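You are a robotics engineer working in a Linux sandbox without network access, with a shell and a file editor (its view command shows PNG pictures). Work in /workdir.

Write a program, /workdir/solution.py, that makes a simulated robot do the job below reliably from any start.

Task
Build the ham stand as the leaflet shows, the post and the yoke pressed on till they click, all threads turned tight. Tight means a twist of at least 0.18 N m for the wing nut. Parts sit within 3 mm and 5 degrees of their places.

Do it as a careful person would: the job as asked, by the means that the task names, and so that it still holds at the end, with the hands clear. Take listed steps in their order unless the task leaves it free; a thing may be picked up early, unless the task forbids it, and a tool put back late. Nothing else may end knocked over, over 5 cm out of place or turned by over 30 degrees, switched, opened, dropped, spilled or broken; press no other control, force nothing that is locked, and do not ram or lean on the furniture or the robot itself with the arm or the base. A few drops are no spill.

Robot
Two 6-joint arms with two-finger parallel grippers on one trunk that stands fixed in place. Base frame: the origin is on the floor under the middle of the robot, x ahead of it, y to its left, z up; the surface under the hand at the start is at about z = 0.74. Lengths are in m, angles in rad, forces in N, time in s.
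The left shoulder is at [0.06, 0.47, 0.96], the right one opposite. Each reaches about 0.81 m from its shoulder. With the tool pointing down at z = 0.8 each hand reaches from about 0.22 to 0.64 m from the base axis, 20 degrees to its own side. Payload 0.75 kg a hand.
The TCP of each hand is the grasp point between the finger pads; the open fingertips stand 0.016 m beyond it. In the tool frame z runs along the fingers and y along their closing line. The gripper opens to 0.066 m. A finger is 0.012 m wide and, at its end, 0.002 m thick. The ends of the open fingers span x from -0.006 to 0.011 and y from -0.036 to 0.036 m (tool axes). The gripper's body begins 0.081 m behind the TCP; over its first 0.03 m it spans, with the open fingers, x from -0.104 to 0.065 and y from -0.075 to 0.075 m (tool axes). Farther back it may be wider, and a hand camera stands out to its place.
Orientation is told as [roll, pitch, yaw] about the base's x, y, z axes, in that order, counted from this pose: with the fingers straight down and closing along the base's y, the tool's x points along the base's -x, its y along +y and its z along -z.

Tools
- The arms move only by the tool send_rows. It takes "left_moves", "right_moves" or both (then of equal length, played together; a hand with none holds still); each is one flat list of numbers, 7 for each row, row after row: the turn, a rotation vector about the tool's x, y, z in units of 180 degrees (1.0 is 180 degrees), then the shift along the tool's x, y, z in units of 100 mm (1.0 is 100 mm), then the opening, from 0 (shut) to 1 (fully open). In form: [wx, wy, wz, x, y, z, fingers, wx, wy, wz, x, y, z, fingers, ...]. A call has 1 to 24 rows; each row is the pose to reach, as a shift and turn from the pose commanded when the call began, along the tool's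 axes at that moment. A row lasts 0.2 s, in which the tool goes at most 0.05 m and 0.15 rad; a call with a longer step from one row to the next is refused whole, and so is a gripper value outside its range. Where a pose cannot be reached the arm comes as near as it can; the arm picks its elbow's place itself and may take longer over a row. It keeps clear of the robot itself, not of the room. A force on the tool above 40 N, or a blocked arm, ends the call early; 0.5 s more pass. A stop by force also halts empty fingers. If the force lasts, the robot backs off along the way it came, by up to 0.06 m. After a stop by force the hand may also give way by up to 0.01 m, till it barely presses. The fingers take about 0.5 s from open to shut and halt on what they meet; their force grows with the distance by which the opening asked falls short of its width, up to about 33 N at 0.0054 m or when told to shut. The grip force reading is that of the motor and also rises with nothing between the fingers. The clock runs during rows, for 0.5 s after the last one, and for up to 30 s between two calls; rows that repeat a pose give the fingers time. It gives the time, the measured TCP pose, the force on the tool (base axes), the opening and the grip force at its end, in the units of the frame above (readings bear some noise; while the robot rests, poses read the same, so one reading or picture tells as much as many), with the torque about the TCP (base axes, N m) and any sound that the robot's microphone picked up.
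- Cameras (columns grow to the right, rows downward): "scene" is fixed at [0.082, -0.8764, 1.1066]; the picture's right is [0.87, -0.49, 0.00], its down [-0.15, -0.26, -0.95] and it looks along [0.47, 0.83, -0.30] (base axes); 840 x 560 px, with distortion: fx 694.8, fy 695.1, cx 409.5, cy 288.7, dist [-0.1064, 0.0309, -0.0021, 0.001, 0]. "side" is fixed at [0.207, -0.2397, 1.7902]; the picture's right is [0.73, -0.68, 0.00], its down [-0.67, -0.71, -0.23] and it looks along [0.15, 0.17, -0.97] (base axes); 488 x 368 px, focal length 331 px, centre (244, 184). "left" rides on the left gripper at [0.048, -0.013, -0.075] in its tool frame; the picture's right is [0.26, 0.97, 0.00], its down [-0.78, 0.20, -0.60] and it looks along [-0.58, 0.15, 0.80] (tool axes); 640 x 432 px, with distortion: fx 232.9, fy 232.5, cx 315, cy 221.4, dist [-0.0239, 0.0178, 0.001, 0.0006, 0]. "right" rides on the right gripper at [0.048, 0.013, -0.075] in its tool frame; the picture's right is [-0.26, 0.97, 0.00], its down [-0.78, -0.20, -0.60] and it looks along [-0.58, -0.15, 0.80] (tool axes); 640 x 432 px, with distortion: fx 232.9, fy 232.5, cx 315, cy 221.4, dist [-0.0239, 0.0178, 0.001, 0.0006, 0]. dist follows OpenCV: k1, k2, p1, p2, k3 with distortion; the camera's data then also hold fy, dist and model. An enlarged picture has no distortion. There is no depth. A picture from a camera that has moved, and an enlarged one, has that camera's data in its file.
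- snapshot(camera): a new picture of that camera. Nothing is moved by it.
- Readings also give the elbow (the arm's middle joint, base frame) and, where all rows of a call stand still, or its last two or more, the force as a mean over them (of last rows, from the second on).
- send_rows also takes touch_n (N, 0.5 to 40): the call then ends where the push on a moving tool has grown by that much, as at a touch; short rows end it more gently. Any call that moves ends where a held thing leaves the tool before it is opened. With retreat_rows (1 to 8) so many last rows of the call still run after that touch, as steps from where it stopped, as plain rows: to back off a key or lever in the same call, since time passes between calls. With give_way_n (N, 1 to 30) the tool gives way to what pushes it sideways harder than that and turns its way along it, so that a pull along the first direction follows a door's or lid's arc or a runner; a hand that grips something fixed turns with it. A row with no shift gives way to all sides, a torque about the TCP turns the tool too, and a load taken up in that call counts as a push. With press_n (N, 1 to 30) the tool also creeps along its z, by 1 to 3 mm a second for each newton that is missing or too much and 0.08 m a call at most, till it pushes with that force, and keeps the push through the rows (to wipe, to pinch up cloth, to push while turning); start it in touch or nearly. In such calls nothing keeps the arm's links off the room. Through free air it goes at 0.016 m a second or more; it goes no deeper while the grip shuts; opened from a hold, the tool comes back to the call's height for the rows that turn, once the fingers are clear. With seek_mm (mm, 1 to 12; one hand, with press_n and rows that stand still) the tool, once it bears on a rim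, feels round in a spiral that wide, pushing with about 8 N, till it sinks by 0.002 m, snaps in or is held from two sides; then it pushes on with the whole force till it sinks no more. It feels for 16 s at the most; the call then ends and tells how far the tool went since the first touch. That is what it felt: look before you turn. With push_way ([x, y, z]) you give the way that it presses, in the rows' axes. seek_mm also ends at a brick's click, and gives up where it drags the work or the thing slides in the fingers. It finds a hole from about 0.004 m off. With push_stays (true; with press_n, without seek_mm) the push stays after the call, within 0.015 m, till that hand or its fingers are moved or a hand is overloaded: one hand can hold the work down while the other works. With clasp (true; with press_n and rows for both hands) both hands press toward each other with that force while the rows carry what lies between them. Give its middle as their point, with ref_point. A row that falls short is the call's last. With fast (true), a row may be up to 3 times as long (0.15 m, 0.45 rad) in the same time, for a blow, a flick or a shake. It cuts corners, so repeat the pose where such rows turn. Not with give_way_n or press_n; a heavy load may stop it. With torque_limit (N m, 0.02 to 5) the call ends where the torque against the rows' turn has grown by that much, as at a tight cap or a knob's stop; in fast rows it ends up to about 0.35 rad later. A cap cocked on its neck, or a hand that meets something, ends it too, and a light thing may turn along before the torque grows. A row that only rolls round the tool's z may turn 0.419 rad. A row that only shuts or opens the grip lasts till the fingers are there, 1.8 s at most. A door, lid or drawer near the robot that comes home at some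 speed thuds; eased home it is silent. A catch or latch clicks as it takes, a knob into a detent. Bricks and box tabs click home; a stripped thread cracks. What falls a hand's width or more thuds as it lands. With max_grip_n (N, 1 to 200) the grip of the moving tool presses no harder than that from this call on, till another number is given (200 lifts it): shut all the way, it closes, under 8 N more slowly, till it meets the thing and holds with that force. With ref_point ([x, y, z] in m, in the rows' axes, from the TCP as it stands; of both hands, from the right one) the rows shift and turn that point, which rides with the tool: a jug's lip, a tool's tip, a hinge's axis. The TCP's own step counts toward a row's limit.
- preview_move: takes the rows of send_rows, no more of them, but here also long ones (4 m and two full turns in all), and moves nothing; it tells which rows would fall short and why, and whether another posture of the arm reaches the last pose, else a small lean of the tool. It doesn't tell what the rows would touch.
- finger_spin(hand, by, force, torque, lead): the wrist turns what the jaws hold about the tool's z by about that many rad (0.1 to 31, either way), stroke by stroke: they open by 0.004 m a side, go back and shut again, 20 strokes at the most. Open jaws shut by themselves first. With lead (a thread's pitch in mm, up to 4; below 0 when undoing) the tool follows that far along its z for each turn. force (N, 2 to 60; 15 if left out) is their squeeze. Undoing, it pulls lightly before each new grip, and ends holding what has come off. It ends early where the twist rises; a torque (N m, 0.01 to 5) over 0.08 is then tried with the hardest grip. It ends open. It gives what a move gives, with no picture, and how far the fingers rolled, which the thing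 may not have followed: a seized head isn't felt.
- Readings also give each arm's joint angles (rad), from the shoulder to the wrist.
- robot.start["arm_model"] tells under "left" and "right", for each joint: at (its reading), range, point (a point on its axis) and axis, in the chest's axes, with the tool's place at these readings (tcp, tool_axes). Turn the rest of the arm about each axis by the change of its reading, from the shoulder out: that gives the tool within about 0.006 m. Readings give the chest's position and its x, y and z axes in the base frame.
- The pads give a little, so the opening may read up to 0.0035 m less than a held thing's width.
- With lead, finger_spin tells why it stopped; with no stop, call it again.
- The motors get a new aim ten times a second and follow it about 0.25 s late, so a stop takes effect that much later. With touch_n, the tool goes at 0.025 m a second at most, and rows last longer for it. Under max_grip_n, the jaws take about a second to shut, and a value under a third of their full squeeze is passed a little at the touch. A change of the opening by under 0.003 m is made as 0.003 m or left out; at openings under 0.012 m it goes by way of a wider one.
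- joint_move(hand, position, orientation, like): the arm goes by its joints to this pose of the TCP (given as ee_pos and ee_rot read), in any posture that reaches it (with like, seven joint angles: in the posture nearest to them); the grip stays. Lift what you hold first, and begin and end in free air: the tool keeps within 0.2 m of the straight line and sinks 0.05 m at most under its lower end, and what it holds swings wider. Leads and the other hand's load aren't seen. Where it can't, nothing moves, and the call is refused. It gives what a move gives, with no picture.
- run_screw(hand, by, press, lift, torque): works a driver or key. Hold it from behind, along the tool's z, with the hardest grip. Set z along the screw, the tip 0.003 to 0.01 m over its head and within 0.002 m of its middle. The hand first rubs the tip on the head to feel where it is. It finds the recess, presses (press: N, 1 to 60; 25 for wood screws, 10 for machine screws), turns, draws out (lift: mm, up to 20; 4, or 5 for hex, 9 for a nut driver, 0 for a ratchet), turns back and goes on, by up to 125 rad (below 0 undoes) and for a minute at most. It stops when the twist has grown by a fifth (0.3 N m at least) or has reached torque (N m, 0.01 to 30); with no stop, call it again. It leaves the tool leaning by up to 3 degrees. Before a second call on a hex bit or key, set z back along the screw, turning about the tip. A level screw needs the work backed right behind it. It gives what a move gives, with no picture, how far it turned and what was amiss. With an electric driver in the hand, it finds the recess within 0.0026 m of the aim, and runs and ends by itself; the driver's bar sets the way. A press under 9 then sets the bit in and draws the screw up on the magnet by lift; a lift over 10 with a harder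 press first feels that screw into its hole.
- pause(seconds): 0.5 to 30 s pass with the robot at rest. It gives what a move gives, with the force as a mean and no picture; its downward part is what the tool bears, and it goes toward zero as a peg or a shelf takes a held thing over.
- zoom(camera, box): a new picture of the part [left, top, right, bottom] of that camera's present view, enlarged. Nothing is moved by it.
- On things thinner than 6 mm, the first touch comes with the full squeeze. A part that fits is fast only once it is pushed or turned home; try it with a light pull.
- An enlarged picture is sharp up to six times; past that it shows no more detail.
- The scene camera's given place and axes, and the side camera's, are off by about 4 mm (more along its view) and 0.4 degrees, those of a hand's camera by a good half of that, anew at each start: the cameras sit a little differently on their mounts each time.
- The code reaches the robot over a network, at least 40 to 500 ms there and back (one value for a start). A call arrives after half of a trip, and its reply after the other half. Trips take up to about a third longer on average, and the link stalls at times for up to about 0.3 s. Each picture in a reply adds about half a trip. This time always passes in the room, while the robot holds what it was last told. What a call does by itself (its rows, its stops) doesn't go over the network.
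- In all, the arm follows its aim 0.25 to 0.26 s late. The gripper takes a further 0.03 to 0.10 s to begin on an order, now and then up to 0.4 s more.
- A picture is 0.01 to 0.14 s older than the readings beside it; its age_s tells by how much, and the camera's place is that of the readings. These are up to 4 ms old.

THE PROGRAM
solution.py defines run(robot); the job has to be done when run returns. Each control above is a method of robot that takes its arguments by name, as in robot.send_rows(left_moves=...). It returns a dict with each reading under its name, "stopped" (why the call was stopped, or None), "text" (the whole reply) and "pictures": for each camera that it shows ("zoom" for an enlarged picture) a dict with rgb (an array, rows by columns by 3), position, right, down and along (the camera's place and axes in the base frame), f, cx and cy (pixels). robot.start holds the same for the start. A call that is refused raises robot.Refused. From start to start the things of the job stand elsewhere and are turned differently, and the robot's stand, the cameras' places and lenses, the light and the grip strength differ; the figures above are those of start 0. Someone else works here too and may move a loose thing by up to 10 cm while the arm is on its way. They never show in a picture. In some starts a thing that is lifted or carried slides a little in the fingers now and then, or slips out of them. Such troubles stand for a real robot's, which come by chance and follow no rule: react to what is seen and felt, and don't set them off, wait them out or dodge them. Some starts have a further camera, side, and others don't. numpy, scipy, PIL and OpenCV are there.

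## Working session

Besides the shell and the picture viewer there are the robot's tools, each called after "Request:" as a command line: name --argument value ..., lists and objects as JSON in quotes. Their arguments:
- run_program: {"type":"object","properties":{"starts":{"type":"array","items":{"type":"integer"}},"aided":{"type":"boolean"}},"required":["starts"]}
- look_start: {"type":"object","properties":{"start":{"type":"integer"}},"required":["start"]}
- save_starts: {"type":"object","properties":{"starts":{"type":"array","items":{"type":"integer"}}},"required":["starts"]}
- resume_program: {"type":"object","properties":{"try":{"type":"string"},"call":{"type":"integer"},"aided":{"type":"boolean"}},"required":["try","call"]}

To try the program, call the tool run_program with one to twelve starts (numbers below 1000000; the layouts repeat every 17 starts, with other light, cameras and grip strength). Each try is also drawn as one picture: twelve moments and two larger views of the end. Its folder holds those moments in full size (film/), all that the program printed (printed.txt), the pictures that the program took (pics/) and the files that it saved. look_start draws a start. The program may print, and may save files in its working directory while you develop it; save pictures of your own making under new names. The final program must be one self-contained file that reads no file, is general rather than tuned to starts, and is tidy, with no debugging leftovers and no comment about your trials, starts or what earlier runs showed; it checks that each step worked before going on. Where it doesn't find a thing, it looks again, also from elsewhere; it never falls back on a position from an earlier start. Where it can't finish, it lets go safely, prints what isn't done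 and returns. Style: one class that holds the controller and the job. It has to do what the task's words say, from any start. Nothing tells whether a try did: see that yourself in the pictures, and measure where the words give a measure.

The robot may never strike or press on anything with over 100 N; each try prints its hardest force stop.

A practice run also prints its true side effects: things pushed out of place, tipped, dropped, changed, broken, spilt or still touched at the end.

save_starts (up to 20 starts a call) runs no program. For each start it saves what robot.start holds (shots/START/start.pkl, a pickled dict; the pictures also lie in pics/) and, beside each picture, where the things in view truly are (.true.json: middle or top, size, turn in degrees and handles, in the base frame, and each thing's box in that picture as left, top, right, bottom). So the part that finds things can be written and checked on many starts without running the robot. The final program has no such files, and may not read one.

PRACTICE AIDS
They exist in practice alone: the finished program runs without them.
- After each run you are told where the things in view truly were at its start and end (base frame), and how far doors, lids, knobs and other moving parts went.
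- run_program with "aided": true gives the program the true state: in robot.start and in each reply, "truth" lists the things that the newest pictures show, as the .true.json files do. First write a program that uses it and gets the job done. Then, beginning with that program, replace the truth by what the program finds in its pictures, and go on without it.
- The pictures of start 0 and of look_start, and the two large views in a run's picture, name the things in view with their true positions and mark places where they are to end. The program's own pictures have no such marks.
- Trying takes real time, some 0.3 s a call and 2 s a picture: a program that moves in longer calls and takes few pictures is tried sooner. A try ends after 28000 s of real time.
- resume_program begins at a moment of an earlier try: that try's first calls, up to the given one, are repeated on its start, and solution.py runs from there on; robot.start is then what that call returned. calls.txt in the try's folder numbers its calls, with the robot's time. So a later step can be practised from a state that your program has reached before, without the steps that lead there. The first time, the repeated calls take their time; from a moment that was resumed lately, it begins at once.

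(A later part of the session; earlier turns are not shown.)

View /workdir/pics/m0.png

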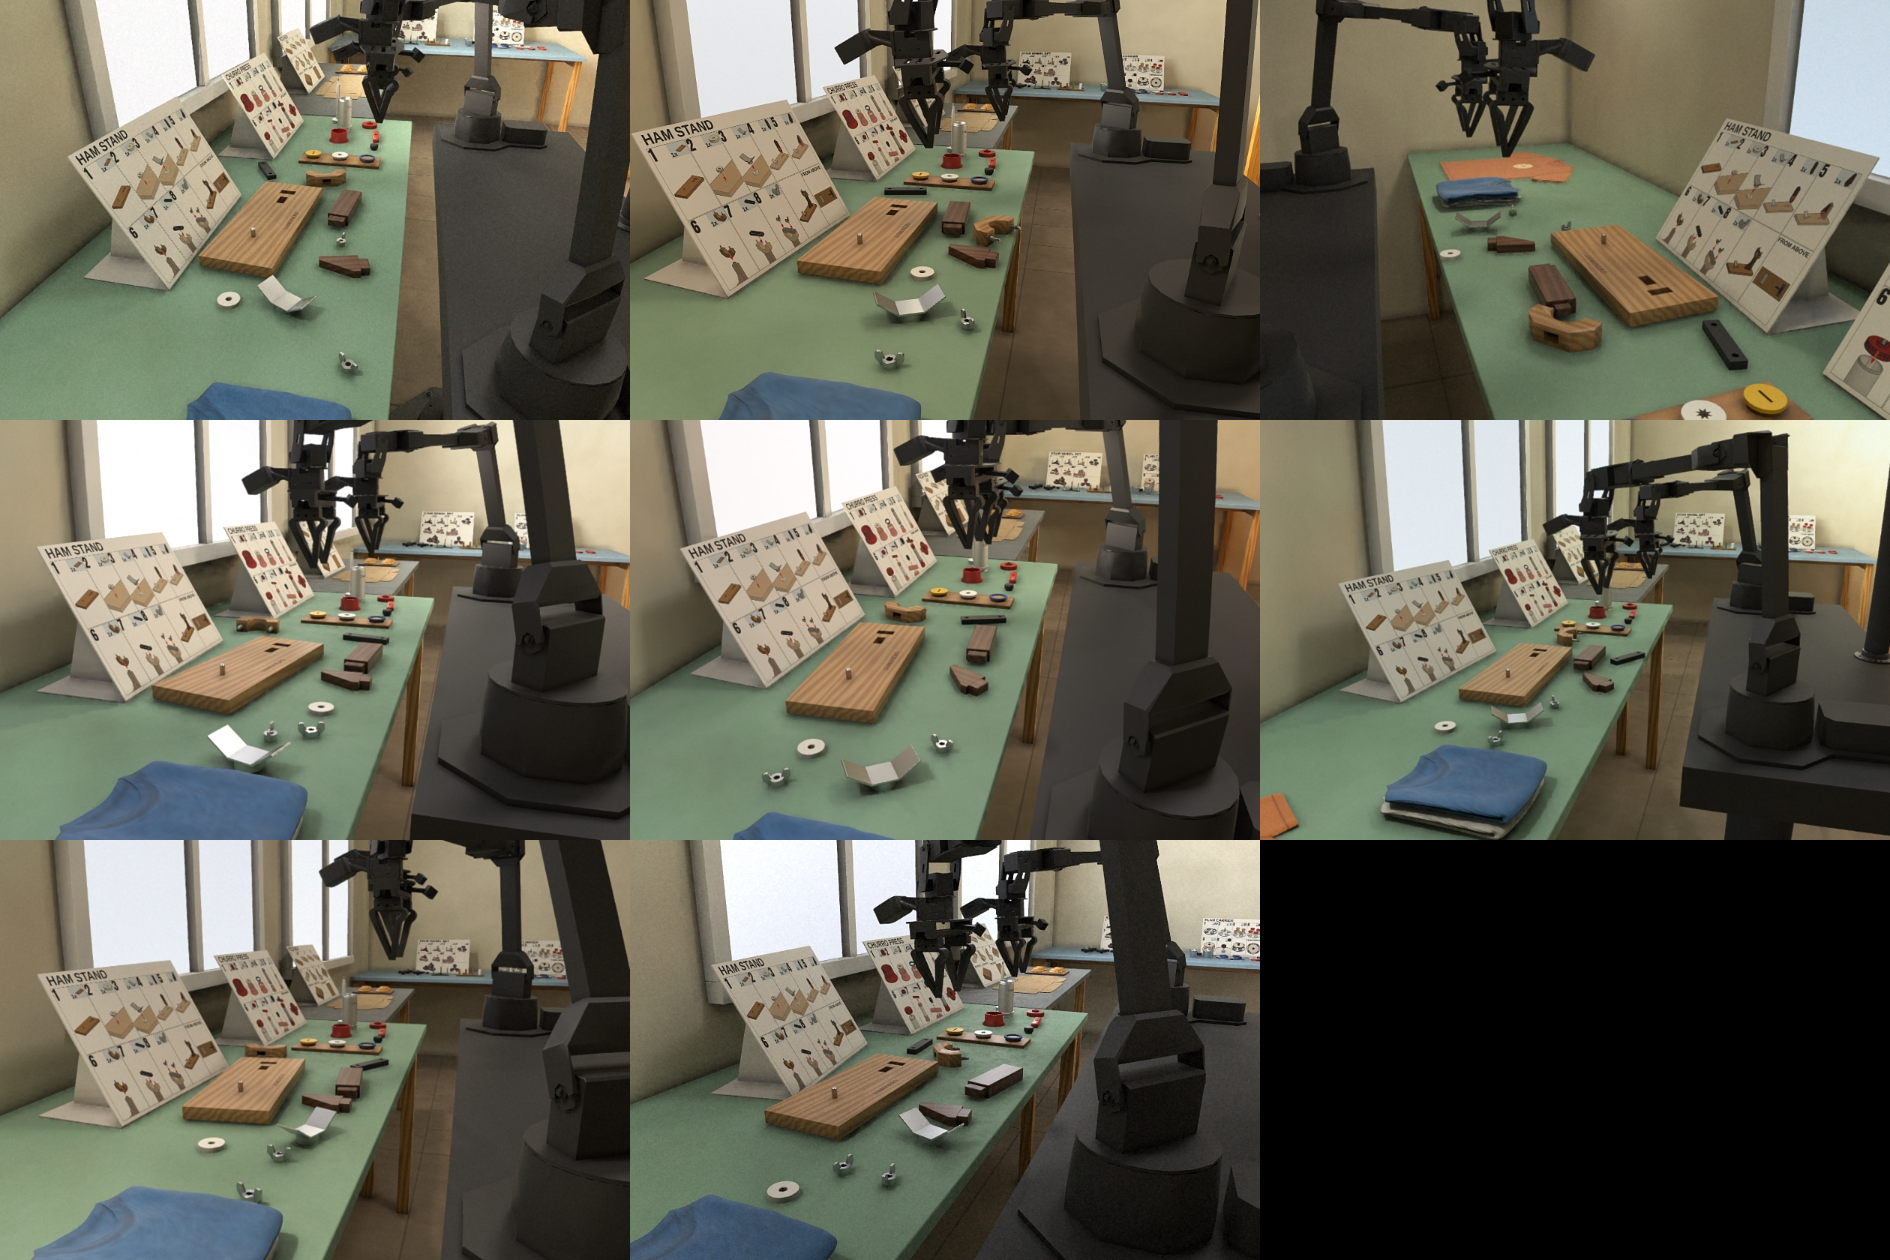

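View /workdir/pics/m1.png

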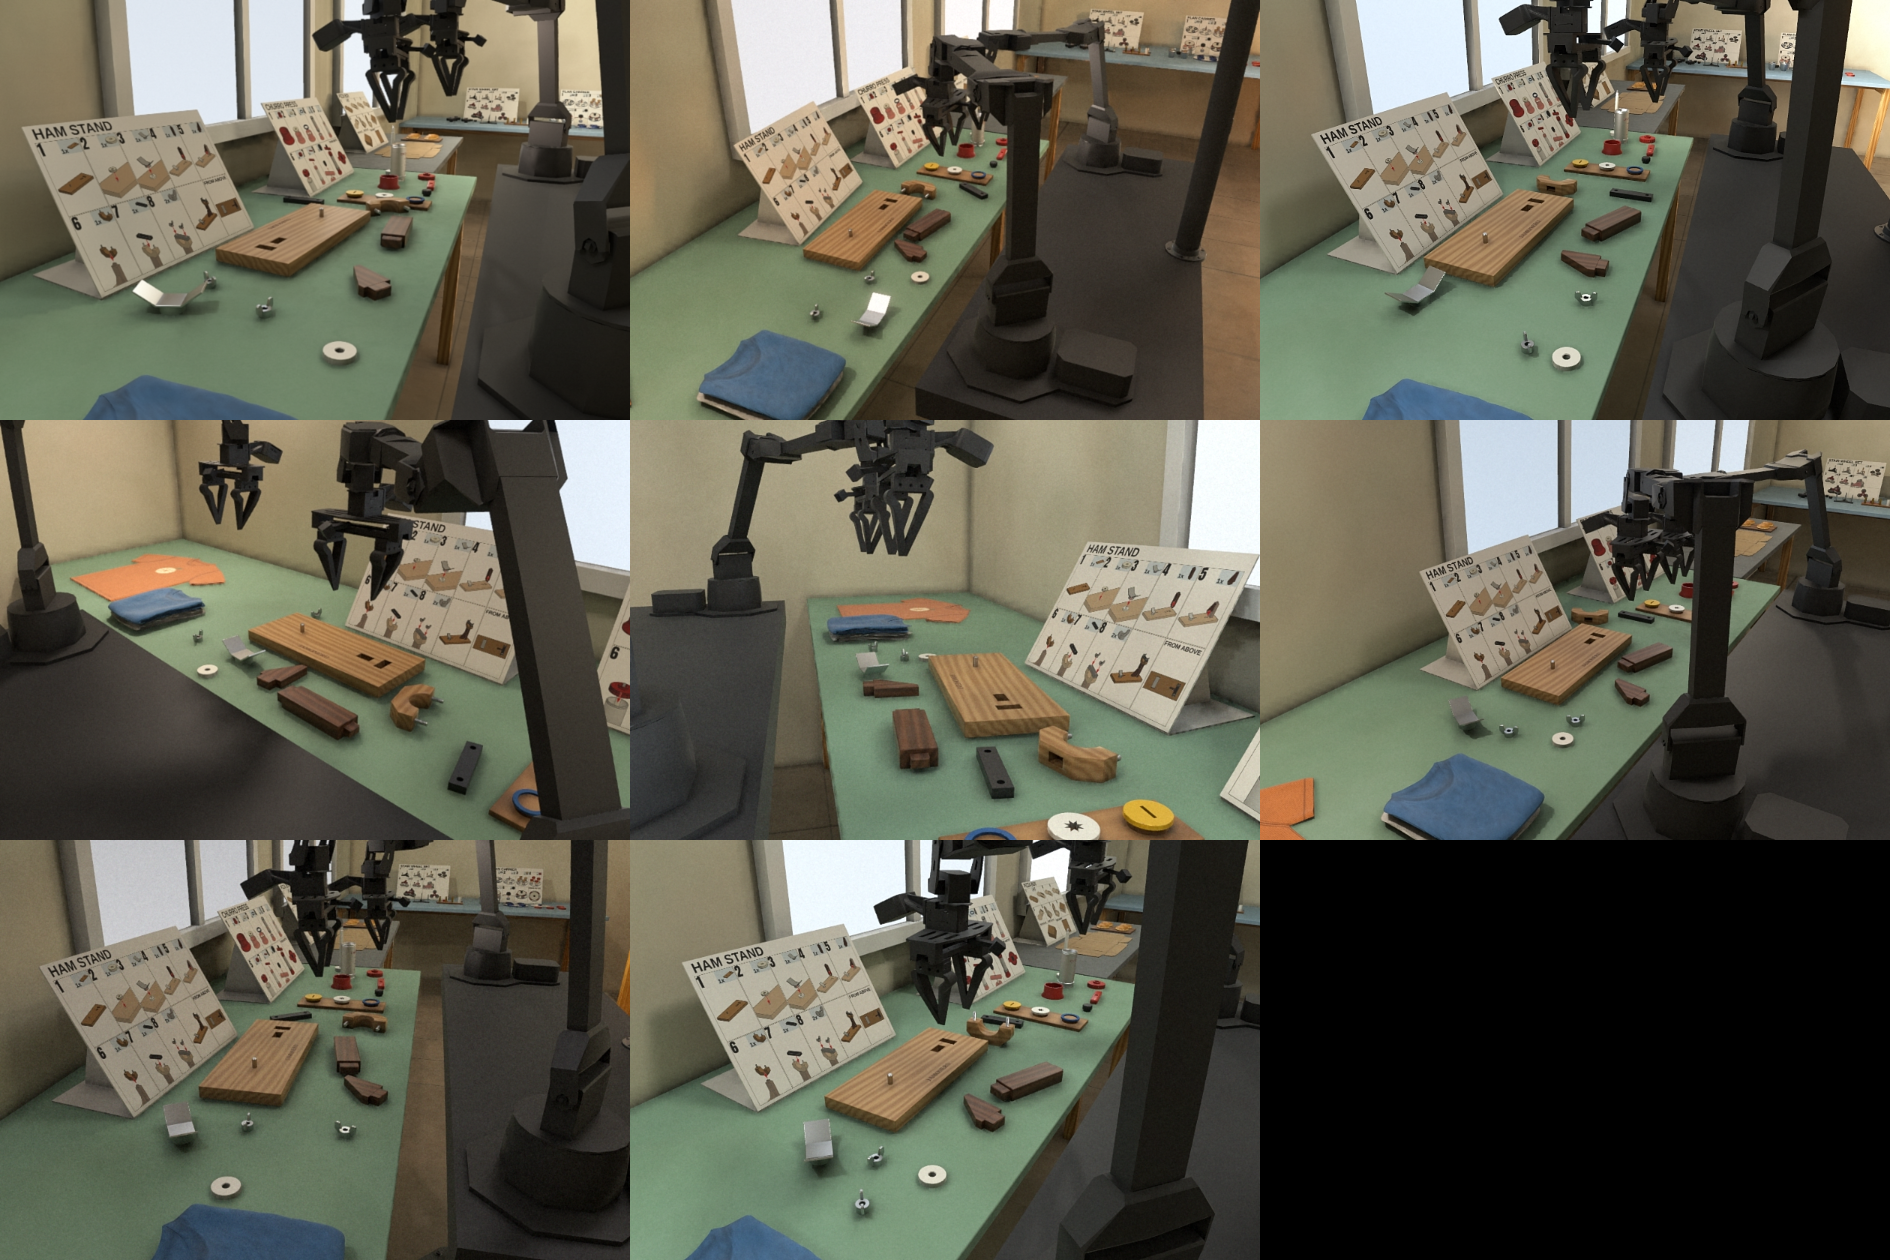

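```bash
cd /workdir; cat > solution.py <<'EOF'
import numpy as np, pickle, time, os
from scipy.spatial.transform import Rotation as Ro
D=np.diag([-1.,1,-1])
def pose(r,h):
    return np.array(r[h+'_ee_pos']), Ro.from_euler('xyz',r[h+'_ee_rot']).as_matrix()@D
def run(robot):
    print(os.getcwd(), os.cpu_count())
    r=robot.start
    def go(h,p,R,g=1,**k):
        nonlocal r
        p0,R0=pose(r,h)
        d=R0.T@(np.array(p)-p0); w=Ro.from_matrix(R0.T@R).as_rotvec()
        n=int(max(np.linalg.norm(d)/0.03,np.linalg.norm(w)/0.14))+1
        rows=[]
        for i in range(1,n+1): rows+=list(w*i/n/np.pi)+list(d*i/n*10)+[g]
        t=time.time()
        r=robot.send_rows(**{h+'_moves':rows},**k)
        print('dt',time.time()-t, list(r['pictures']), type(r['pictures']), r['text'])
    go('right',[0.4,-0.25,0.95],D)
    print({k:type(v) for k,v in r.items()})
    go('right',[0.4,-0.25,0.90],D,g=0.5)
    t=time.time(); s=robot.snapshot(camera='right'); print(time.time()-t,s['text'],list(s), {k:v for k,v in s['pictures']['right'].items() if k!='rgb'})
    t=time.time(); s=robot.zoom(camera='right',box=[200,0,440,240]); print(time.time()-t,s['text'],list(s), {k:v for k,v in s['pictures']['zoom'].items() if k!='rgb'}, s['pictures']['zoom']['rgb'].shape)
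    t=time.time(); s=robot.zoom(camera='right',box=[0,0,640,432]); print(time.time()-t,s['text'],list(s), {k:v for k,v in s['pictures']['zoom'].items() if k!='rgb'}, s['pictures']['zoom']['rgb'].shape)
    t=time.time(); s=robot.zoom(camera='side',box=[200,100,300,200]); print(time.time()-t,s['text'],list(s), {k:v for k,v in s['pictures']['zoom'].items() if k!='rgb'}, s['pictures']['zoom']['rgb'].shape)
    t=time.time(); r=robot.pause(seconds=0.5); print(time.time()-t,r['text'])
    t=time.time(); s=robot.preview_move(right_moves=[0,0,0,-3,0,0,1]); print(time.time()-t,s)
    t=time.time(); r=robot.joint_move(hand='right',position=[0.4,-0.3,0.95],orientation=[0.5,0.3,0.8]); print(time.time()-t,r['text'])
    t=time.time(); s=robot.snapshot(camera='right'); print(time.time()-t,s['text'],list(s), {k:v for k,v in s['pictures']['right'].items() if k!='rgb'})
    p,R=pose(r,'right'); print(p+R@[0.048,0.013,-0.075], R@[-0.58,-0.15,0.8])
EOF
```

```text
(no output)
```

Request:
run_program --starts '[0]'

```text
start 0: the program ran to its end; ended at 6 s after 10 calls; force stops 0; side effects: none; picture: runs/003_start0/film.png
truly, at the start (base frame, m): ham stand board middle [0.568, -0.052, 0.764], turned -89.0 degrees; glide ring middle [0.367, 0.166, 0.744], turned 39.0 degrees; swivel cradle middle [0.387, 0.295, 0.76], turned -95.0 degrees; wooden brace middle [0.326, -0.08, 0.749], turned -104.0 degrees; clamp bar middle [0.288, -0.294, 0.747], turned -1.0 degrees; wooden post middle [0.4, -0.295, 0.754], turned -118.0 degrees; hoof yoke middle [0.55, -0.368, 0.776], turned -77.0 degrees; wing nut middle [0.329, 0.076, 0.751], turned 80.0 degrees; wing nut middle [0.425, 0.06, 0.751], turned 73.0 degrees; star disc middle [0.46, -0.54, 0.761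], turned 90.0 degrees; sealing ring middle [0.375, -0.54, 0.76], turned 90.0 degrees; disc board middle [0.46, -0.54, 0.749], turned -90.0 degrees; ribbon disc middle [0.545, -0.54, 0.761], turned 90.0 degrees; leaflet middle [0.773, -0.162, 0.873], turned -91.0 degrees
truly, at the end (base frame, m): ham stand board middle [0.568, -0.052, 0.764], turned -89.0 degrees; glide ring middle [0.367, 0.166, 0.744], turned 39.0 degrees; swivel cradle middle [0.387, 0.295, 0.76], turned -95.0 degrees; wooden brace middle [0.326, -0.08, 0.749], turned -104.0 degrees; clamp bar middle [0.288, -0.294, 0.747], turned -1.0 degrees; wooden post middle [0.4, -0.295, 0.754], turned -118.0 degrees; hoof yoke middle [0.55, -0.368, 0.776], turned -77.0 degrees; wing nut middle [0.329, 0.076, 0.751], turned 80.0 degrees; wing nut middle [0.425, 0.06, 0.751], turned 73.0 degrees; sealing ring middle [0.375, -0.54, 0.76], turned 90.0 degrees; star disc middle [0.46, -0.54, 0.761], turned 90.0 degrees; disc board middle [0.46, -0.54, 0.749], turned -90.0 degrees; ribbon disc middle [0.545, -0.54, 0.761], turned 90.0 degrees; leaflet middle [0.773, -0.162, 0.873], turned -91.0 degrees; handle knob middle [0.365, -0.67, 0.749], turned 90.0 degrees
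, 'down': array([-0.665 , -0.7117, -0.2261]), 'along': array([ 0.1544,  0.1652, -0.9741]), 'f': 1218.5, 'cx': 221.9, 'cy': 309.1, 'age_s': 0.094} (368, 488, 3)
0.8081862926483154 clock: 3.7
left_ee_pos: [0.3416, 0.0906, 1.0269]
left_ee_rot: [0.014, 0.012, -0.003]
left_force: [2.3, -2.2, 1.9]
left_mean force: [2.25, -2.9, 1.71]
left_ft_torque: [0.01, 0.1, -0.02]
left_finger_gap: 0.0659
left_grip_force: 0.1
left_joint angles: [0.932, 0.421, 0.0, 1.093, 0.002, 1.648, 0.927]
left_elbow: [0.1661, 0.3279, 1.2101]
right_ee_pos: [0.4006, -0.2486, 0.9081]
right_ee_rot: [0.014, -0.025, 0.0]
right_force: [1.1, -0.5, 3.8]
right_mean force: [1.16, -0.32, 3.42]
right_ft_torque: [-0.01, 0.14, 0.07]
right_finger_gap: 0.033
right_grip_force: 0.0
right_joint angles: [0.578, 0.243, 0.0, 1.773, -0.002, 1.098, 0.578]
right_elbow: [0.1692, -0.399, 1.237]
chest position: [-0.0, 0.0001, 0.9601]
chest axes: [[1.0, 0.0, 0.0], [0.0, 1.0, 0.0], [0.0, 0.0, 1.0]]
0.15726971626281738 {'stopped': None, 'text': 'right hand would fall short: row 1 (row 1: the arm is stretched; short by 0.092 m and 0.0 rad; no clear posture reaches the last pose from here)', 'right hand would fall short': 'row 1 (row 1: the arm is stretched; short by 0.092 m and 0.0 rad; no clear posture reaches the last pose from here)', 'pictures': {}}
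1.1625277996063232 clock: 5.4
left_ee_pos: [0.3416, 0.0906, 1.0269]
left_ee_rot: [0.016, 0.012, -0.003]
left_force: [1.1, -1.6, 1.2]
left_ft_torque: [0.03, 0.11, -0.02]
left_finger_gap: 0.0659
left_grip_force: 0.1
left_joint angles: [0.932, 0.421, 0.0, 1.093, 0.002, 1.648, 0.927]
left_elbow: [0.1661, 0.3279, 1.2101]
right_ee_pos: [0.396, -0.3005, 0.9434]
right_ee_rot: [0.505, 0.319, 0.803]
right_force: [-10.0, -2.5, -0.9]
right_ft_torque: [-0.11, -0.13, -0.14]
right_finger_gap: 0.033
right_grip_force: 0.1
right_joint angles: [0.311, 0.438, 0.0, 1.461, 0.304, 1.749, -0.435]
right_elbow: [0.2332, -0.4151, 1.2059]
chest position: [-0.0, 0.0001, 0.9601]
chest axes: [[1.0, 0.0, 0.0], [0.0, 1.0, 0.0], [0.0, 0.0, 1.0]]
1.3821163177490234 taken ['stopped', 'text', 'taken', 'pictures'] {'position': array([ 0.3969, -0.3345,  1.026 ]), 'right': array([-0.3411,  0.8667,  0.364 ]), 'down': array([0.9396, 0.3026, 0.16  ]), 'along': array([ 0.0285,  0.3966, -0.9176]), 'f': 232.9, 'cx': 315.0, 'cy': 221.4, 'fy': 232.5, 'dist': array([-0.0239,  0.0178,  0.001 ,  0.0006,  0.    ]), 'model': 'radial', 'age_s': 0.024}
[ 0.39793107 -0.33436214  1.02675242] [ 0.03019026  0.39952393 -0.91562502]
```

```bash
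cd /workdir; d=$(ls -d runs/* | tail -1); cat $d/printed.txt | cut -c1-900; cat $d/calls.txt | cut -c1-200; ls $d/pics
```

```text
/workdir/runs/003_start0 2
dt 0.794837474822998 [] <class 'dict'> clock: 1.0
left_ee_pos: [0.3416, 0.0905, 1.0271]
left_ee_rot: [0.014, 0.012, -0.003]
left_force: [3.3, -2.6, 1.9]
left_ft_torque: [0.03, 0.12, 0.03]
left_finger_gap: 0.0659
left_grip_force: 0.0
left_joint angles: [0.932, 0.421, 0.0, 1.093, 0.002, 1.648, 0.927]
left_elbow: [0.1661, 0.3279, 1.2101]
right_ee_pos: [0.403, -0.2518, 0.947]
right_ee_rot: [-0.007, 0.012, 0.002]
right_force: [9.9, 5.2, 0.0]
right_ft_torque: [-0.07, 0.03, 0.16]
right_finger_gap: 0.0659
right_grip_force: 0.1
right_joint angles: [0.565, 0.222, 0.0, 1.665, 0.002, 1.271, 0.562]
right_elbow: [0.165, -0.4041, 1.2399]
right joints allow a turn about the tool's z of: [2.443, -3.491]
chest position: [-0.0, 0.0001, 0.9601]
chest axes: [[1.0, 0.0, 0.0], [0.0, 1.0, 0.0], [0.0, 0.0, 1.0]]
{'stopped': <class 'NoneType'>, 'text': <class 'str'>, 'clock': <class 'float'>, 'left_ee_pos': <class 'list'>, 'left_ee_rot': <class 'list'>, 'left_force': <class 'list'>, 'left_ft_torque': <class 'list'>, 'left_finger_gap': <class 'float'>, 'left_grip_force': <class 'float'>, 'left_joint angles': <class 'list'>, 'left_elbow': <class 'list'>, 'right_ee_pos': <class 'list'>, 'right_ee_rot': <class 'list'>, 'right_force': <class 'list'>, 'right_ft_torque': <class 'list'>, 'right_finger_gap': <class 'float'>, 'right_grip_force': <class 'float'>, 'right_joint angles': <class 'list'>, 'right_elbow': <class 'list'>, "right joints allow a turn about the tool's z of": <class 'list'>, 'chest position': <class 'list'>, 'chest axes': <class 'list'>, 'pictures': <class 'dict'>}
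dt 0.760338544845581 [] <class 'dict'> clock: 2.0
left_ee_pos: [0.3416, 0.0905, 1.027]
left_ee_rot: [0.014, 0.012, -0.003]
left_force: [1.6, -2.4, 1.9]
left_ft_torque: [0.07, 0.12, 0.01]
left_finger_gap: 0.0659
left_grip_force: 0.1
left_joint angles: [0.932, 0.421, 0.0, 1.093, 0.002, 1.648, 0.927]
left_elbow: [0.1661, 0.3279, 1.2101]
right_ee_pos: [0.4008, -0.2486, 0.9089]
right_ee_rot: [0.014, -0.025, 0.0]
right_force: [2.9, 0.0, 3.5]
right_ft_torque: [-0.02, 0.14, 0.09]
right_finger_gap: 0.033
right_grip_force: 0.0
right_joint angles: [0.576, 0.243, 0.0, 1.77, 0.0, 1.101, 0.576]
right_elbow: [0.1692, -0.399, 1.237]
right joints allow a turn about the tool's z of: [2.443, -3.491]
chest position: [-0.0, 0.0001, 0.9601]
chest axes: [[1.0, 0.0, 0.0], [0.0, 1.0, 0.0], [0.0, 0.0, 1.0]]
0.6890835762023926 taken ['stopped', 'text', 'taken', 'pictures'] {'position': array([ 0.3501, -0.237 ,  0.9819]), 'right': array([0.2551, 0.9667, 0.0211]), 'down': array([ 0.7602, -0.214 ,  0.6135]), 'along': array([ 0.5976, -0.1404, -0.7895]), 'f': 232.9, 'cx': 315.0, 'cy': 221.4, 'fy': 232.5, 'dist': array([-0.0239,  0.0178,  0.001 ,  0.0006,  0.    ]), 'model': 'radial', 'age_s': 0.048}
1.1652648448944092 1.79 times; it has an f, cx and cy of its own ['stopped', 'text', '1.79 times; it has an f, cx and cy of its own', 'pictures'] {'position': array([ 0.3501, -0.237 ,  0.9817]), 'right': array([0.2551, 0.9667, 0.0215]), 'down': array([ 0.7599, -0.2141,  0.6138]), 'along': array([ 0.5979, -0.1402, -0.7892]), 'f': 417.7, 'cx': 311.1, 'cy': 401.7, 'age_s': 0.031} (435, 640, 3)
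0.6686689853668213 1.00 times; it has an f, cx and cy of its own ['stopped', 'text', '1.00 times; it has an f, cx and cy of its own', 'pictures'] {'position': array([ 0.3501, -0.237 ,  0.9817]), 'right': array([0.2551, 0.9667, 0.0215]), 'down': array([ 0.7599, -0.2141,  0.6138]), 'along': array([ 0.598 , -0.1402, -0.7892]), 'f': 232.5, 'cx': 316.3, 'cy': 223.5, 'age_s': 0.025} (435, 640, 3)
0.44104719161987305 3.68 times; it has an f, cx and cy of its own ['stopped', 'text', '3.68 times; it has an f, cx and cy of its own', 'pictures'] {'position': array([ 0.207 , -0.2397,  1.7902]), 'right': array([ 0.7307, -0.6827,  0.    ]), 'down': array([-0.665 , -0.7117, -0.2261]), 'along': array([ 0.1544,  0.1652, -0.9741]), 'f': 1218.5, 'cx': 221.9, 'cy': 309.1, 'age_s': 0.094} (368, 488, 3)
0.8081862926483154 clock: 3.7
left_ee_pos: [0.3416, 0.0906, 1.0269]
left_ee_rot: [0.014, 0.012, -0.003]
left_force: [2.3, -2.2, 1.9]
left_mean force: [2.25, -2.9, 1.71]
left_ft_torque: [0.01, 0.1, -0.02]
left_finger_gap: 0.0659
left_grip_force: 0.1
left_joint angles: [0.932, 0.421, 0.0, 1.093, 0.002, 1.648, 0.927]
left_elbow: [0.1661, 0.3279, 1.2101]
right_ee_pos: [0.4006, -0.2486, 0.9081]
right_ee_rot: [0.014, -0.025, 0.0]
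right_force: [1.1, -0.5, 3.8]
right_mean force: [1.16, -0.32, 3.42]
right_ft_torque: [-0.01, 0.14, 0.07]
right_finger_gap: 0.033
right_grip_force: 0.0
right_joint angles: [0.578, 0.243, 0.0, 1.773, -0.002, 1.098, 0.578]
right_elbow: [0.1692, -0.399, 1.237]
chest position: [-0.0, 0.0001, 0.9601]
chest axes: [[1.0, 0.0, 0.0], [0.0, 1.0, 0.0], [0.0, 0.0, 1.0]]
0.15726971626281738 {'stopped': None, 'text': 'right hand would fall short: row 1 (row 1: the arm is stretched; short by 0.092 m and 0.0 rad; no clear posture reaches the last pose from here)', 'right hand would fall short': 'row 1 (row 1: the arm is stretched; short by 0.092 m and 0.0 rad; no clear posture reaches the last pose from here)', 'pictures': {}}
1.1625277996063232 clock: 5.4
left_ee_pos: [0.3416, 0.0906, 1.0269]
left_ee_rot: [0.016, 0.012, -0.003]
left_force: [1.1, -1.6, 1.2]
left_ft_torque: [0.03, 0.11, -0.02]
left_finger_gap: 0.0659
left_grip_force: 0.1
left_joint angles: [0.932, 0.421, 0.0, 1.093, 0.002, 1.648, 0.927]
left_elbow: [0.1661, 0.3279, 1.2101]
right_ee_pos: [0.396, -0.3005, 0.9434]
right_ee_rot: [0.505, 0.319, 0.803]
right_force: [-10.0, -2.5, -0.9]
right_ft_torque: [-0.11, -0.13, -0.14]
right_finger_gap: 0.033
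right_grip_force: 0.1
right_joint angles: [0.311, 0.438, 0.0, 1.461, 0.304, 1.749, -0.435]
right_elbow: [0.2332, -0.4151, 1.2059]
chest position: [-0.0, 0.0001, 0.9601]
chest axes: [[1.0, 0.0, 0.0], [0.0, 1.0, 0.0], [0.0, 0.0, 1.0]]
1.3821163177490234 taken ['stopped', 'text', 'taken', 'pictures'] {'position': array([ 0.3969, -0.3345,  1.026 ]), 'right': array([-0.3411,  0.8667,  0.364 ]), 'down': array([0.9396, 0.3026, 0.16  ]), 'along': array([ 0.0285,  0.3966, -0.9176]), 'f': 232.9, 'cx': 315.0, 'cy': 221.4, 'fy': 232.5, 'dist': array([-0.0239,  0.0178,  0.001 ,  0.0006,  0.    ]), 'model': 'radial', 'age_s': 0.024}
[ 0.39793107 -0.33436214  1.02675242] [ 0.03019026  0.39952393 -0.91562502]
1 1.0 s send_rows
2 2.0 s send_rows
3 2.1 s snapshot
4 2.3 s zoom
5 2.4 s zoom
6 2.6 s zoom
7 3.7 s pause
8 3.8 s preview_move
9 5.4 s joint_move
10 5.5 s snapshot
000_left.json
000_left.png
000_right.json
000_right.png
000_scene.json
000_scene.png
000_side.json
000_side.png
003_right.json
003_right.png
004_zoom.json
004_zoom.png
005_zoom.json
005_zoom.png
006_zoom.json
006_zoom.png
011_right.json
011_right.png
```

```bash
mkdir -p /workdir/dev; cd /workdir; cat > dev/kin.py <<'EOF'
import numpy as np
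from scipy.spatial.transform import Rotation
def rx(a): c,s=np.cos(a),np.sin(a); return np.array([[1,0,0],[0,c,-s],[0,s,c]])
def ry(a): c,s=np.cos(a),np.sin(a); return np.array([[c,0,s],[0,1,0],[-s,0,c]])
def rz(a): c,s=np.cos(a),np.sin(a); return np.array([[c,-s,0],[s,c,0],[0,0,1]])
DOWN=np.diag([-1.,1,-1])
SIGN={'left':-1,'right':1}
def joints(r,h):
    q=np.array(r[h+'_joint angles'])[[0,1,3,4,5,6]]; q[[0,3,5]]*=SIGN[h]; return q
def shoulder(h): return np.array([.06,-.47*SIGN[h],.96])
def fk(h,q):
    A=rz(q[0]); e=shoulder(h)+A@ry(q[1])@[.06,0,.3]; B=A@ry(q[1]+q[2]); w=e+B@[0,0,.3]
    R=B@rz(q[3])@ry(q[4])@rz(q[5]); return w+R[:,2]*.1997,R
def ik(h,p,R):
    w=p-R[:,2]*.1997-shoulder(h); q0=np.arctan2(w[1],w[0]); d=np.linalg.norm(w); a=np.hypot(.06,.3)
    if d>a+.3: return None
    g=np.arccos((d*d-a*a-.09)/(2*a*.3)); u=np.arctan2(np.hypot(w[0],w[1]),w[2])-np.arctan2(.3*np.sin(g),a+.3*np.cos(g))
    q1=u-np.arctan2(.06,.3); q2=u+g-q1
    M=(rz(q0)@ry(q1+q2)).T@R
    return np.array([q0,q1,q2,np.arctan2(M[1,2],M[0,2]),np.arccos(np.clip(M[2,2],-1,1)),np.arctan2(M[2,1],-M[2,0])])
def pose(r,h): return np.array(r[h+'_ee_pos']),Rotation.from_euler('xyz',r[h+'_ee_rot']).as_matrix()@DOWN
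EOF
cat > solution.py <<'EOF'
import sys; sys.path.insert(0,'/workdir/dev')
import numpy as np, pickle, time, os, cv2
from kin import *
CAM={'left':np.array([.048,-.013,-.075]),'right':np.array([.048,.013,-.075])}
def run(robot):
    r=robot.start; log=[]
    truth={t['name']:t for t in r['truth']}
    def keep(s,tag):
        for k,p in s['pictures'].items():
            p=dict(p); cv2.imwrite(f'im{len(log):03d}.png',p.pop('rgb')[...,::-1])
            log.append(dict(tag=tag,pic=p,r={k:v for k,v in r.items() if k not in('pictures','text')}))
    for cam in('scene','side'):
        P=robot.start['pictures'][cam]
        for n in['ham stand board','glide ring','swivel cradle','wooden post','wooden brace','hoof yoke','clamp bar','wing nut']:
            if n not in truth or cam=='side': continue
            t=truth[n]; d=np.array(t['centre'])-P['position']; z=d@P['along']
            u=P['cx']+P['f']*(d@P['right'])/z; v=P['cy']+P['f']*(d@P['down'])/z; s=max(70,P['f']*max(t['size'])*.6/z)
            H,W=P['rgb'].shape[:2]
            try: keep(robot.zoom(camera=cam,box=[max(0,u-s),max(0,v-s*.67),min(W,u+s),min(H,v+s*.67)]),(cam,n))
            except robot.Refused as e: print(e)
    rng=np.random.default_rng(1)
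    B=np.array(truth['ham stand board']['centre'])
    for h in('right','left'):
        o='left' if h=='right' else 'right'
        r=robot.joint_move(hand=o,position=[.33,-.36*SIGN[o],1.08],orientation=[0,0,0])
        n=0
        while n<30:
            p=np.array([rng.uniform(.3,.58),-SIGN[h]*rng.uniform(-.1,.33),rng.uniform(.92,1.08)])
            R=Rotation.from_rotvec(np.r_[rng.uniform(-.8,.8,2),0]).as_matrix()@rz(rng.uniform(-2.6,2.6))@DOWN
            q=ik(h,p,R)
            if q is None or q[2]<.55 or not .35<q[4]<2.1 or abs(q[5])>2.8 or abs(q[3])>2.2: continue
            c=p+R@CAM[h]; d=R.T@(B-c); d/=np.linalg.norm(d)
            if d@[-.25,0,.968]<.9: continue
            try: r=robot.joint_move(hand=h,position=list(p),orientation=list(Rotation.from_matrix(R@DOWN).as_euler('xyz')))
            except robot.Refused as e: print(e); n+=.2; continue
            r=robot.pause(seconds=.7)
            keep(robot.snapshot(camera=h),(h,'cal',p,R)); n+=1
    pickle.dump(log,open('log.pkl','wb'))
EOF
```

```text
(no output)
```

Request:
run_program --starts '[0,13,4]' --aided true

```text
start 0: the program ran to its end; ended at 227 s after 190 calls; force stops 0; side effects: none; picture: runs/004_start0/film.png
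truly, at the start (base frame, m): ham stand board middle [0.568, -0.052, 0.764], turned -89.0 degrees; glide ring middle [0.367, 0.166, 0.744], turned 39.0 degrees; swivel cradle middle [0.387, 0.295, 0.76], turned -95.0 degrees; wooden brace middle [0.326, -0.08, 0.749], turned -104.0 degrees; clamp bar middle [0.288, -0.294, 0.747], turned -1.0 degrees; wooden post middle [0.4, -0.295, 0.754], turned -118.0 degrees; hoof yoke middle [0.55, -0.368, 0.776], turned -77.0 degrees; wing nut middle [0.329, 0.076, 0.751], turned 80.0 degrees; wing nut middle [0.425, 0.06, 0.751], turned 73.0 degrees; star disc middle [0.46, -0.54, 0.761], turned 90.0 degrees; sealing ring middle [0.375, -0.54, 0.76], turned 90.0 degrees; disc board middle [0.46, -0.54, 0.749], turned -90.0 degrees; ribbon disc middle [0.545, -0.54, 0.761], turned 90.0 degrees; leaflet middle [0.773, -0.162, 0.873], turned -91.0 degrees
truly, at the end (base frame, m): ham stand board middle [0.568, -0.052, 0.764], turned -89.0 degrees; glide ring middle [0.367, 0.166, 0.744], turned 39.0 degrees; swivel cradle middle [0.387, 0.295, 0.76], turned -95.0 degrees; wooden brace middle [0.326, -0.08, 0.749], turned -104.0 degrees; clamp bar middle [0.288, -0.294, 0.747], turned -1.0 degrees; wooden post middle [0.4, -0.295, 0.754], turned -118.0 degrees; hoof yoke middle [0.55, -0.368, 0.776], turned -77.0 degrees; wing nut middle [0.329, 0.076, 0.751], turned 80.0 degrees; wing nut middle [0.425, 0.06, 0.751], turned 73.0 degrees; sealing ring middle [0.375, -0.54, 0.76], turned 90.0 degrees; star disc middle [0.46, -0.54, 0.761], turned 90.0 degrees; disc board middle [0.46, -0.54, 0.749], turned -90.0 degrees; folded blue t-shirt middle [0.4, 0.475, 0.771], turned -89.0 degrees; ribbon disc middle [0.545, -0.54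, 0.761], turned 90.0 degrees; folded white t-shirt middle [0.41, 0.479, 0.75], turned -91.0 degrees; handle knob middle [0.365, -0.67, 0.749], turned 90.0 degrees

start 13: the program ran to its end; ended at 252 s after 190 calls; force stops 0; side effects: none; picture: runs/004_start13/film.png
truly, at the start (base frame, m): ham stand board middle [0.538, -0.035, 0.764], turned -96.0 degrees; glide ring middle [0.494, 0.229, 0.744], turned 175.0 degrees; swivel cradle middle [0.352, 0.127, 0.76], turned -173.0 degrees; wooden brace middle [0.371, 0.023, 0.749], turned -95.0 degrees; clamp bar middle [0.439, -0.329, 0.747], turned -10.0 degrees; wooden post middle [0.363, -0.214, 0.754], turned -96.0 degrees; hoof yoke middle [0.553, -0.328, 0.756], turned 18.0 degrees; wing nut middle [0.385, 0.335, 0.751], turned 50.0 degrees; wing nut middle [0.442, 0.238, 0.751], turned -86.0 degrees; sealing ring middle [0.375, -0.49, 0.76], turned 90.0 degrees; star disc middle [0.46, -0.49, 0.761], turned 90.0 degrees; disc board middle [0.46, -0.49, 0.749], turned -90.0 degrees; ribbon disc middle [0.545, -0.49, 0.761], turned 90.0 degrees
truly, at the end (base frame, m): ham stand board middle [0.538, -0.035, 0.764], turned -96.0 degrees; glide ring middle [0.494, 0.229, 0.744], turned 175.0 degrees; swivel cradle middle [0.352, 0.127, 0.76], turned -173.0 degrees; wooden brace middle [0.371, 0.023, 0.749], turned -95.0 degrees; clamp bar middle [0.439, -0.329, 0.747], turned -10.0 degrees; wooden post middle [0.363, -0.214, 0.754], turned -96.0 degrees; hoof yoke middle [0.553, -0.328, 0.756], turned 18.0 degrees; wing nut middle [0.385, 0.335, 0.751], turned 50.0 degrees; wing nut middle [0.442, 0.238, 0.751], turned -86.0 degrees; sealing ring middle [0.375, -0.49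, 0.76], turned 90.0 degrees; star disc middle [0.46, -0.49, 0.761], turned 90.0 degrees; disc board middle [0.46, -0.49, 0.749], turned -90.0 degrees; ribbon disc middle [0.545, -0.49, 0.761], turned 90.0 degrees; handle knob middle [0.365, -0.62, 0.749], turned 90.0 degrees; leaflet middle [0.804, -0.069, 0.873], turned -84.0 degrees; folded blue t-shirt middle [0.4, 0.525, 0.771], turned -89.0 degrees

start 4: the program ran to its end; ended at 221 s after 190 calls; force stops 0; side effects: none; picture: runs/004_start4/film.png
truly, at the start (base frame, m): ham stand board middle [0.546, 0.065, 0.764], turned -99.0 degrees; glide ring middle [0.36, 0.202, 0.744], turned -178.0 degrees; swivel cradle middle [0.401, 0.407, 0.76], turned -104.0 degrees; wooden brace middle [0.351, 0.065, 0.749], turned -88.0 degrees; clamp bar middle [0.372, -0.258, 0.747], turned -100.0 degrees; wooden post middle [0.342, -0.075, 0.754], turned -94.0 degrees; hoof yoke middle [0.662, -0.273, 0.756], turned 95.0 degrees; wing nut middle [0.349, 0.299, 0.751], turned -158.0 degrees; wing nut middle [0.401, 0.327, 0.751], turned -79.0 degrees; sealing ring middle [0.375, -0.44, 0.76], turned 90.0 degrees; star disc middle [0.46, -0.44, 0.761], turned 90.0 degrees; disc board middle [0.46, -0.44, 0.749], turned -90.0 degrees; folded blue t-shirt middle [0.4, 0.575, 0.771], turned -89.0 degrees
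truly, at the end (base frame, m): ham stand board middle [0.546, 0.065, 0.764], turned -99.0 degrees; glide ring middle [0.36, 0.202, 0.744], turned -178.0 degrees; swivel cradle middle [0.401, 0.407, 0.76], turned -104.0 degrees; wooden brace middle [0.351, 0.065, 0.749], turned -88.0 degrees; clamp bar middle [0.372, -0.258, 0.747], turned -100.0 degrees; wooden post middle [0.342, -0.075, 0.754], turned -94.0 degrees; hoof yoke middle [0.662, -0.273, 0.756], turned 95.0 degrees; wing nut middle [0.349, 0.299, 0.751], turned -158.0 degrees; wing nut middle [0.401, 0.327, 0.751], turned -79.0 degrees; sealing ring middle [0.375, -0.44, 0.76], turned 90.0 degrees; star disc middle [0.46, -0.44, 0.761], turned 90.0 degrees; leaflet middle [0.792, 0.065, 0.873], turned -88.0 degrees; disc board middle [0.46, -0.44, 0.749], turned -90.0 degrees; handle knob middle [0.365, -0.57, 0.749], turned 90.0 degrees; ribbon disc middle [0.545, -0.44, 0.761], turned 90.0 degrees
```

```bash
cd /workdir; ls runs; cat runs/*/printed.txt | tail -5 | cut -c1-200
```

```text
002_start0
003_start0
004_start0
004_start13
004_start4
right_elbow: [0.2332, -0.4151, 1.2059]
chest position: [-0.0, 0.0001, 0.9601]
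chest axes: [[1.0, 0.0, 0.0], [0.0, 1.0, 0.0], [0.0, 0.0, 1.0]]
1.3821163177490234 taken ['stopped', 'text', 'taken', 'pictures'] {'position': array([ 0.3969, -0.3345,  1.026 ]), 'right': array([-0.3411,  0.8667,  0.364 ]), 'down': array([0.9396, 0.3026, 0.16  ]),
[ 0.39793107 -0.33436214  1.02675242] [ 0.03019026  0.39952393 -0.91562502]
```

```bash
cd /workdir; python3 - <<'EOF'
import cv2,numpy as np
f=lambda s,i:cv2.resize(cv2.imread(f'runs/004_start{s}/im{i:03d}.png'),(630,423),interpolation=cv2.INTER_AREA)
g=lambda a:((a/255.)**.7*255).astype(np.uint8)
cv2.imwrite('pics/a.png',g(np.vstack([np.hstack([f(13,5),f(4,2),f(4,7)]),np.hstack([f(4,4),f(4,3),f(4,1)])])))
f=lambda s,i:cv2.imread(f'runs/004_start{s}/im{i:03d}.png')
cv2.imwrite('pics/b.png',np.vstack([np.hstack([f(0,9),f(0,12),f(0,17)]),np.hstack([f(4,40),f(4,45),f(4,50)])]))
EOF
```

```text
(no output)
```

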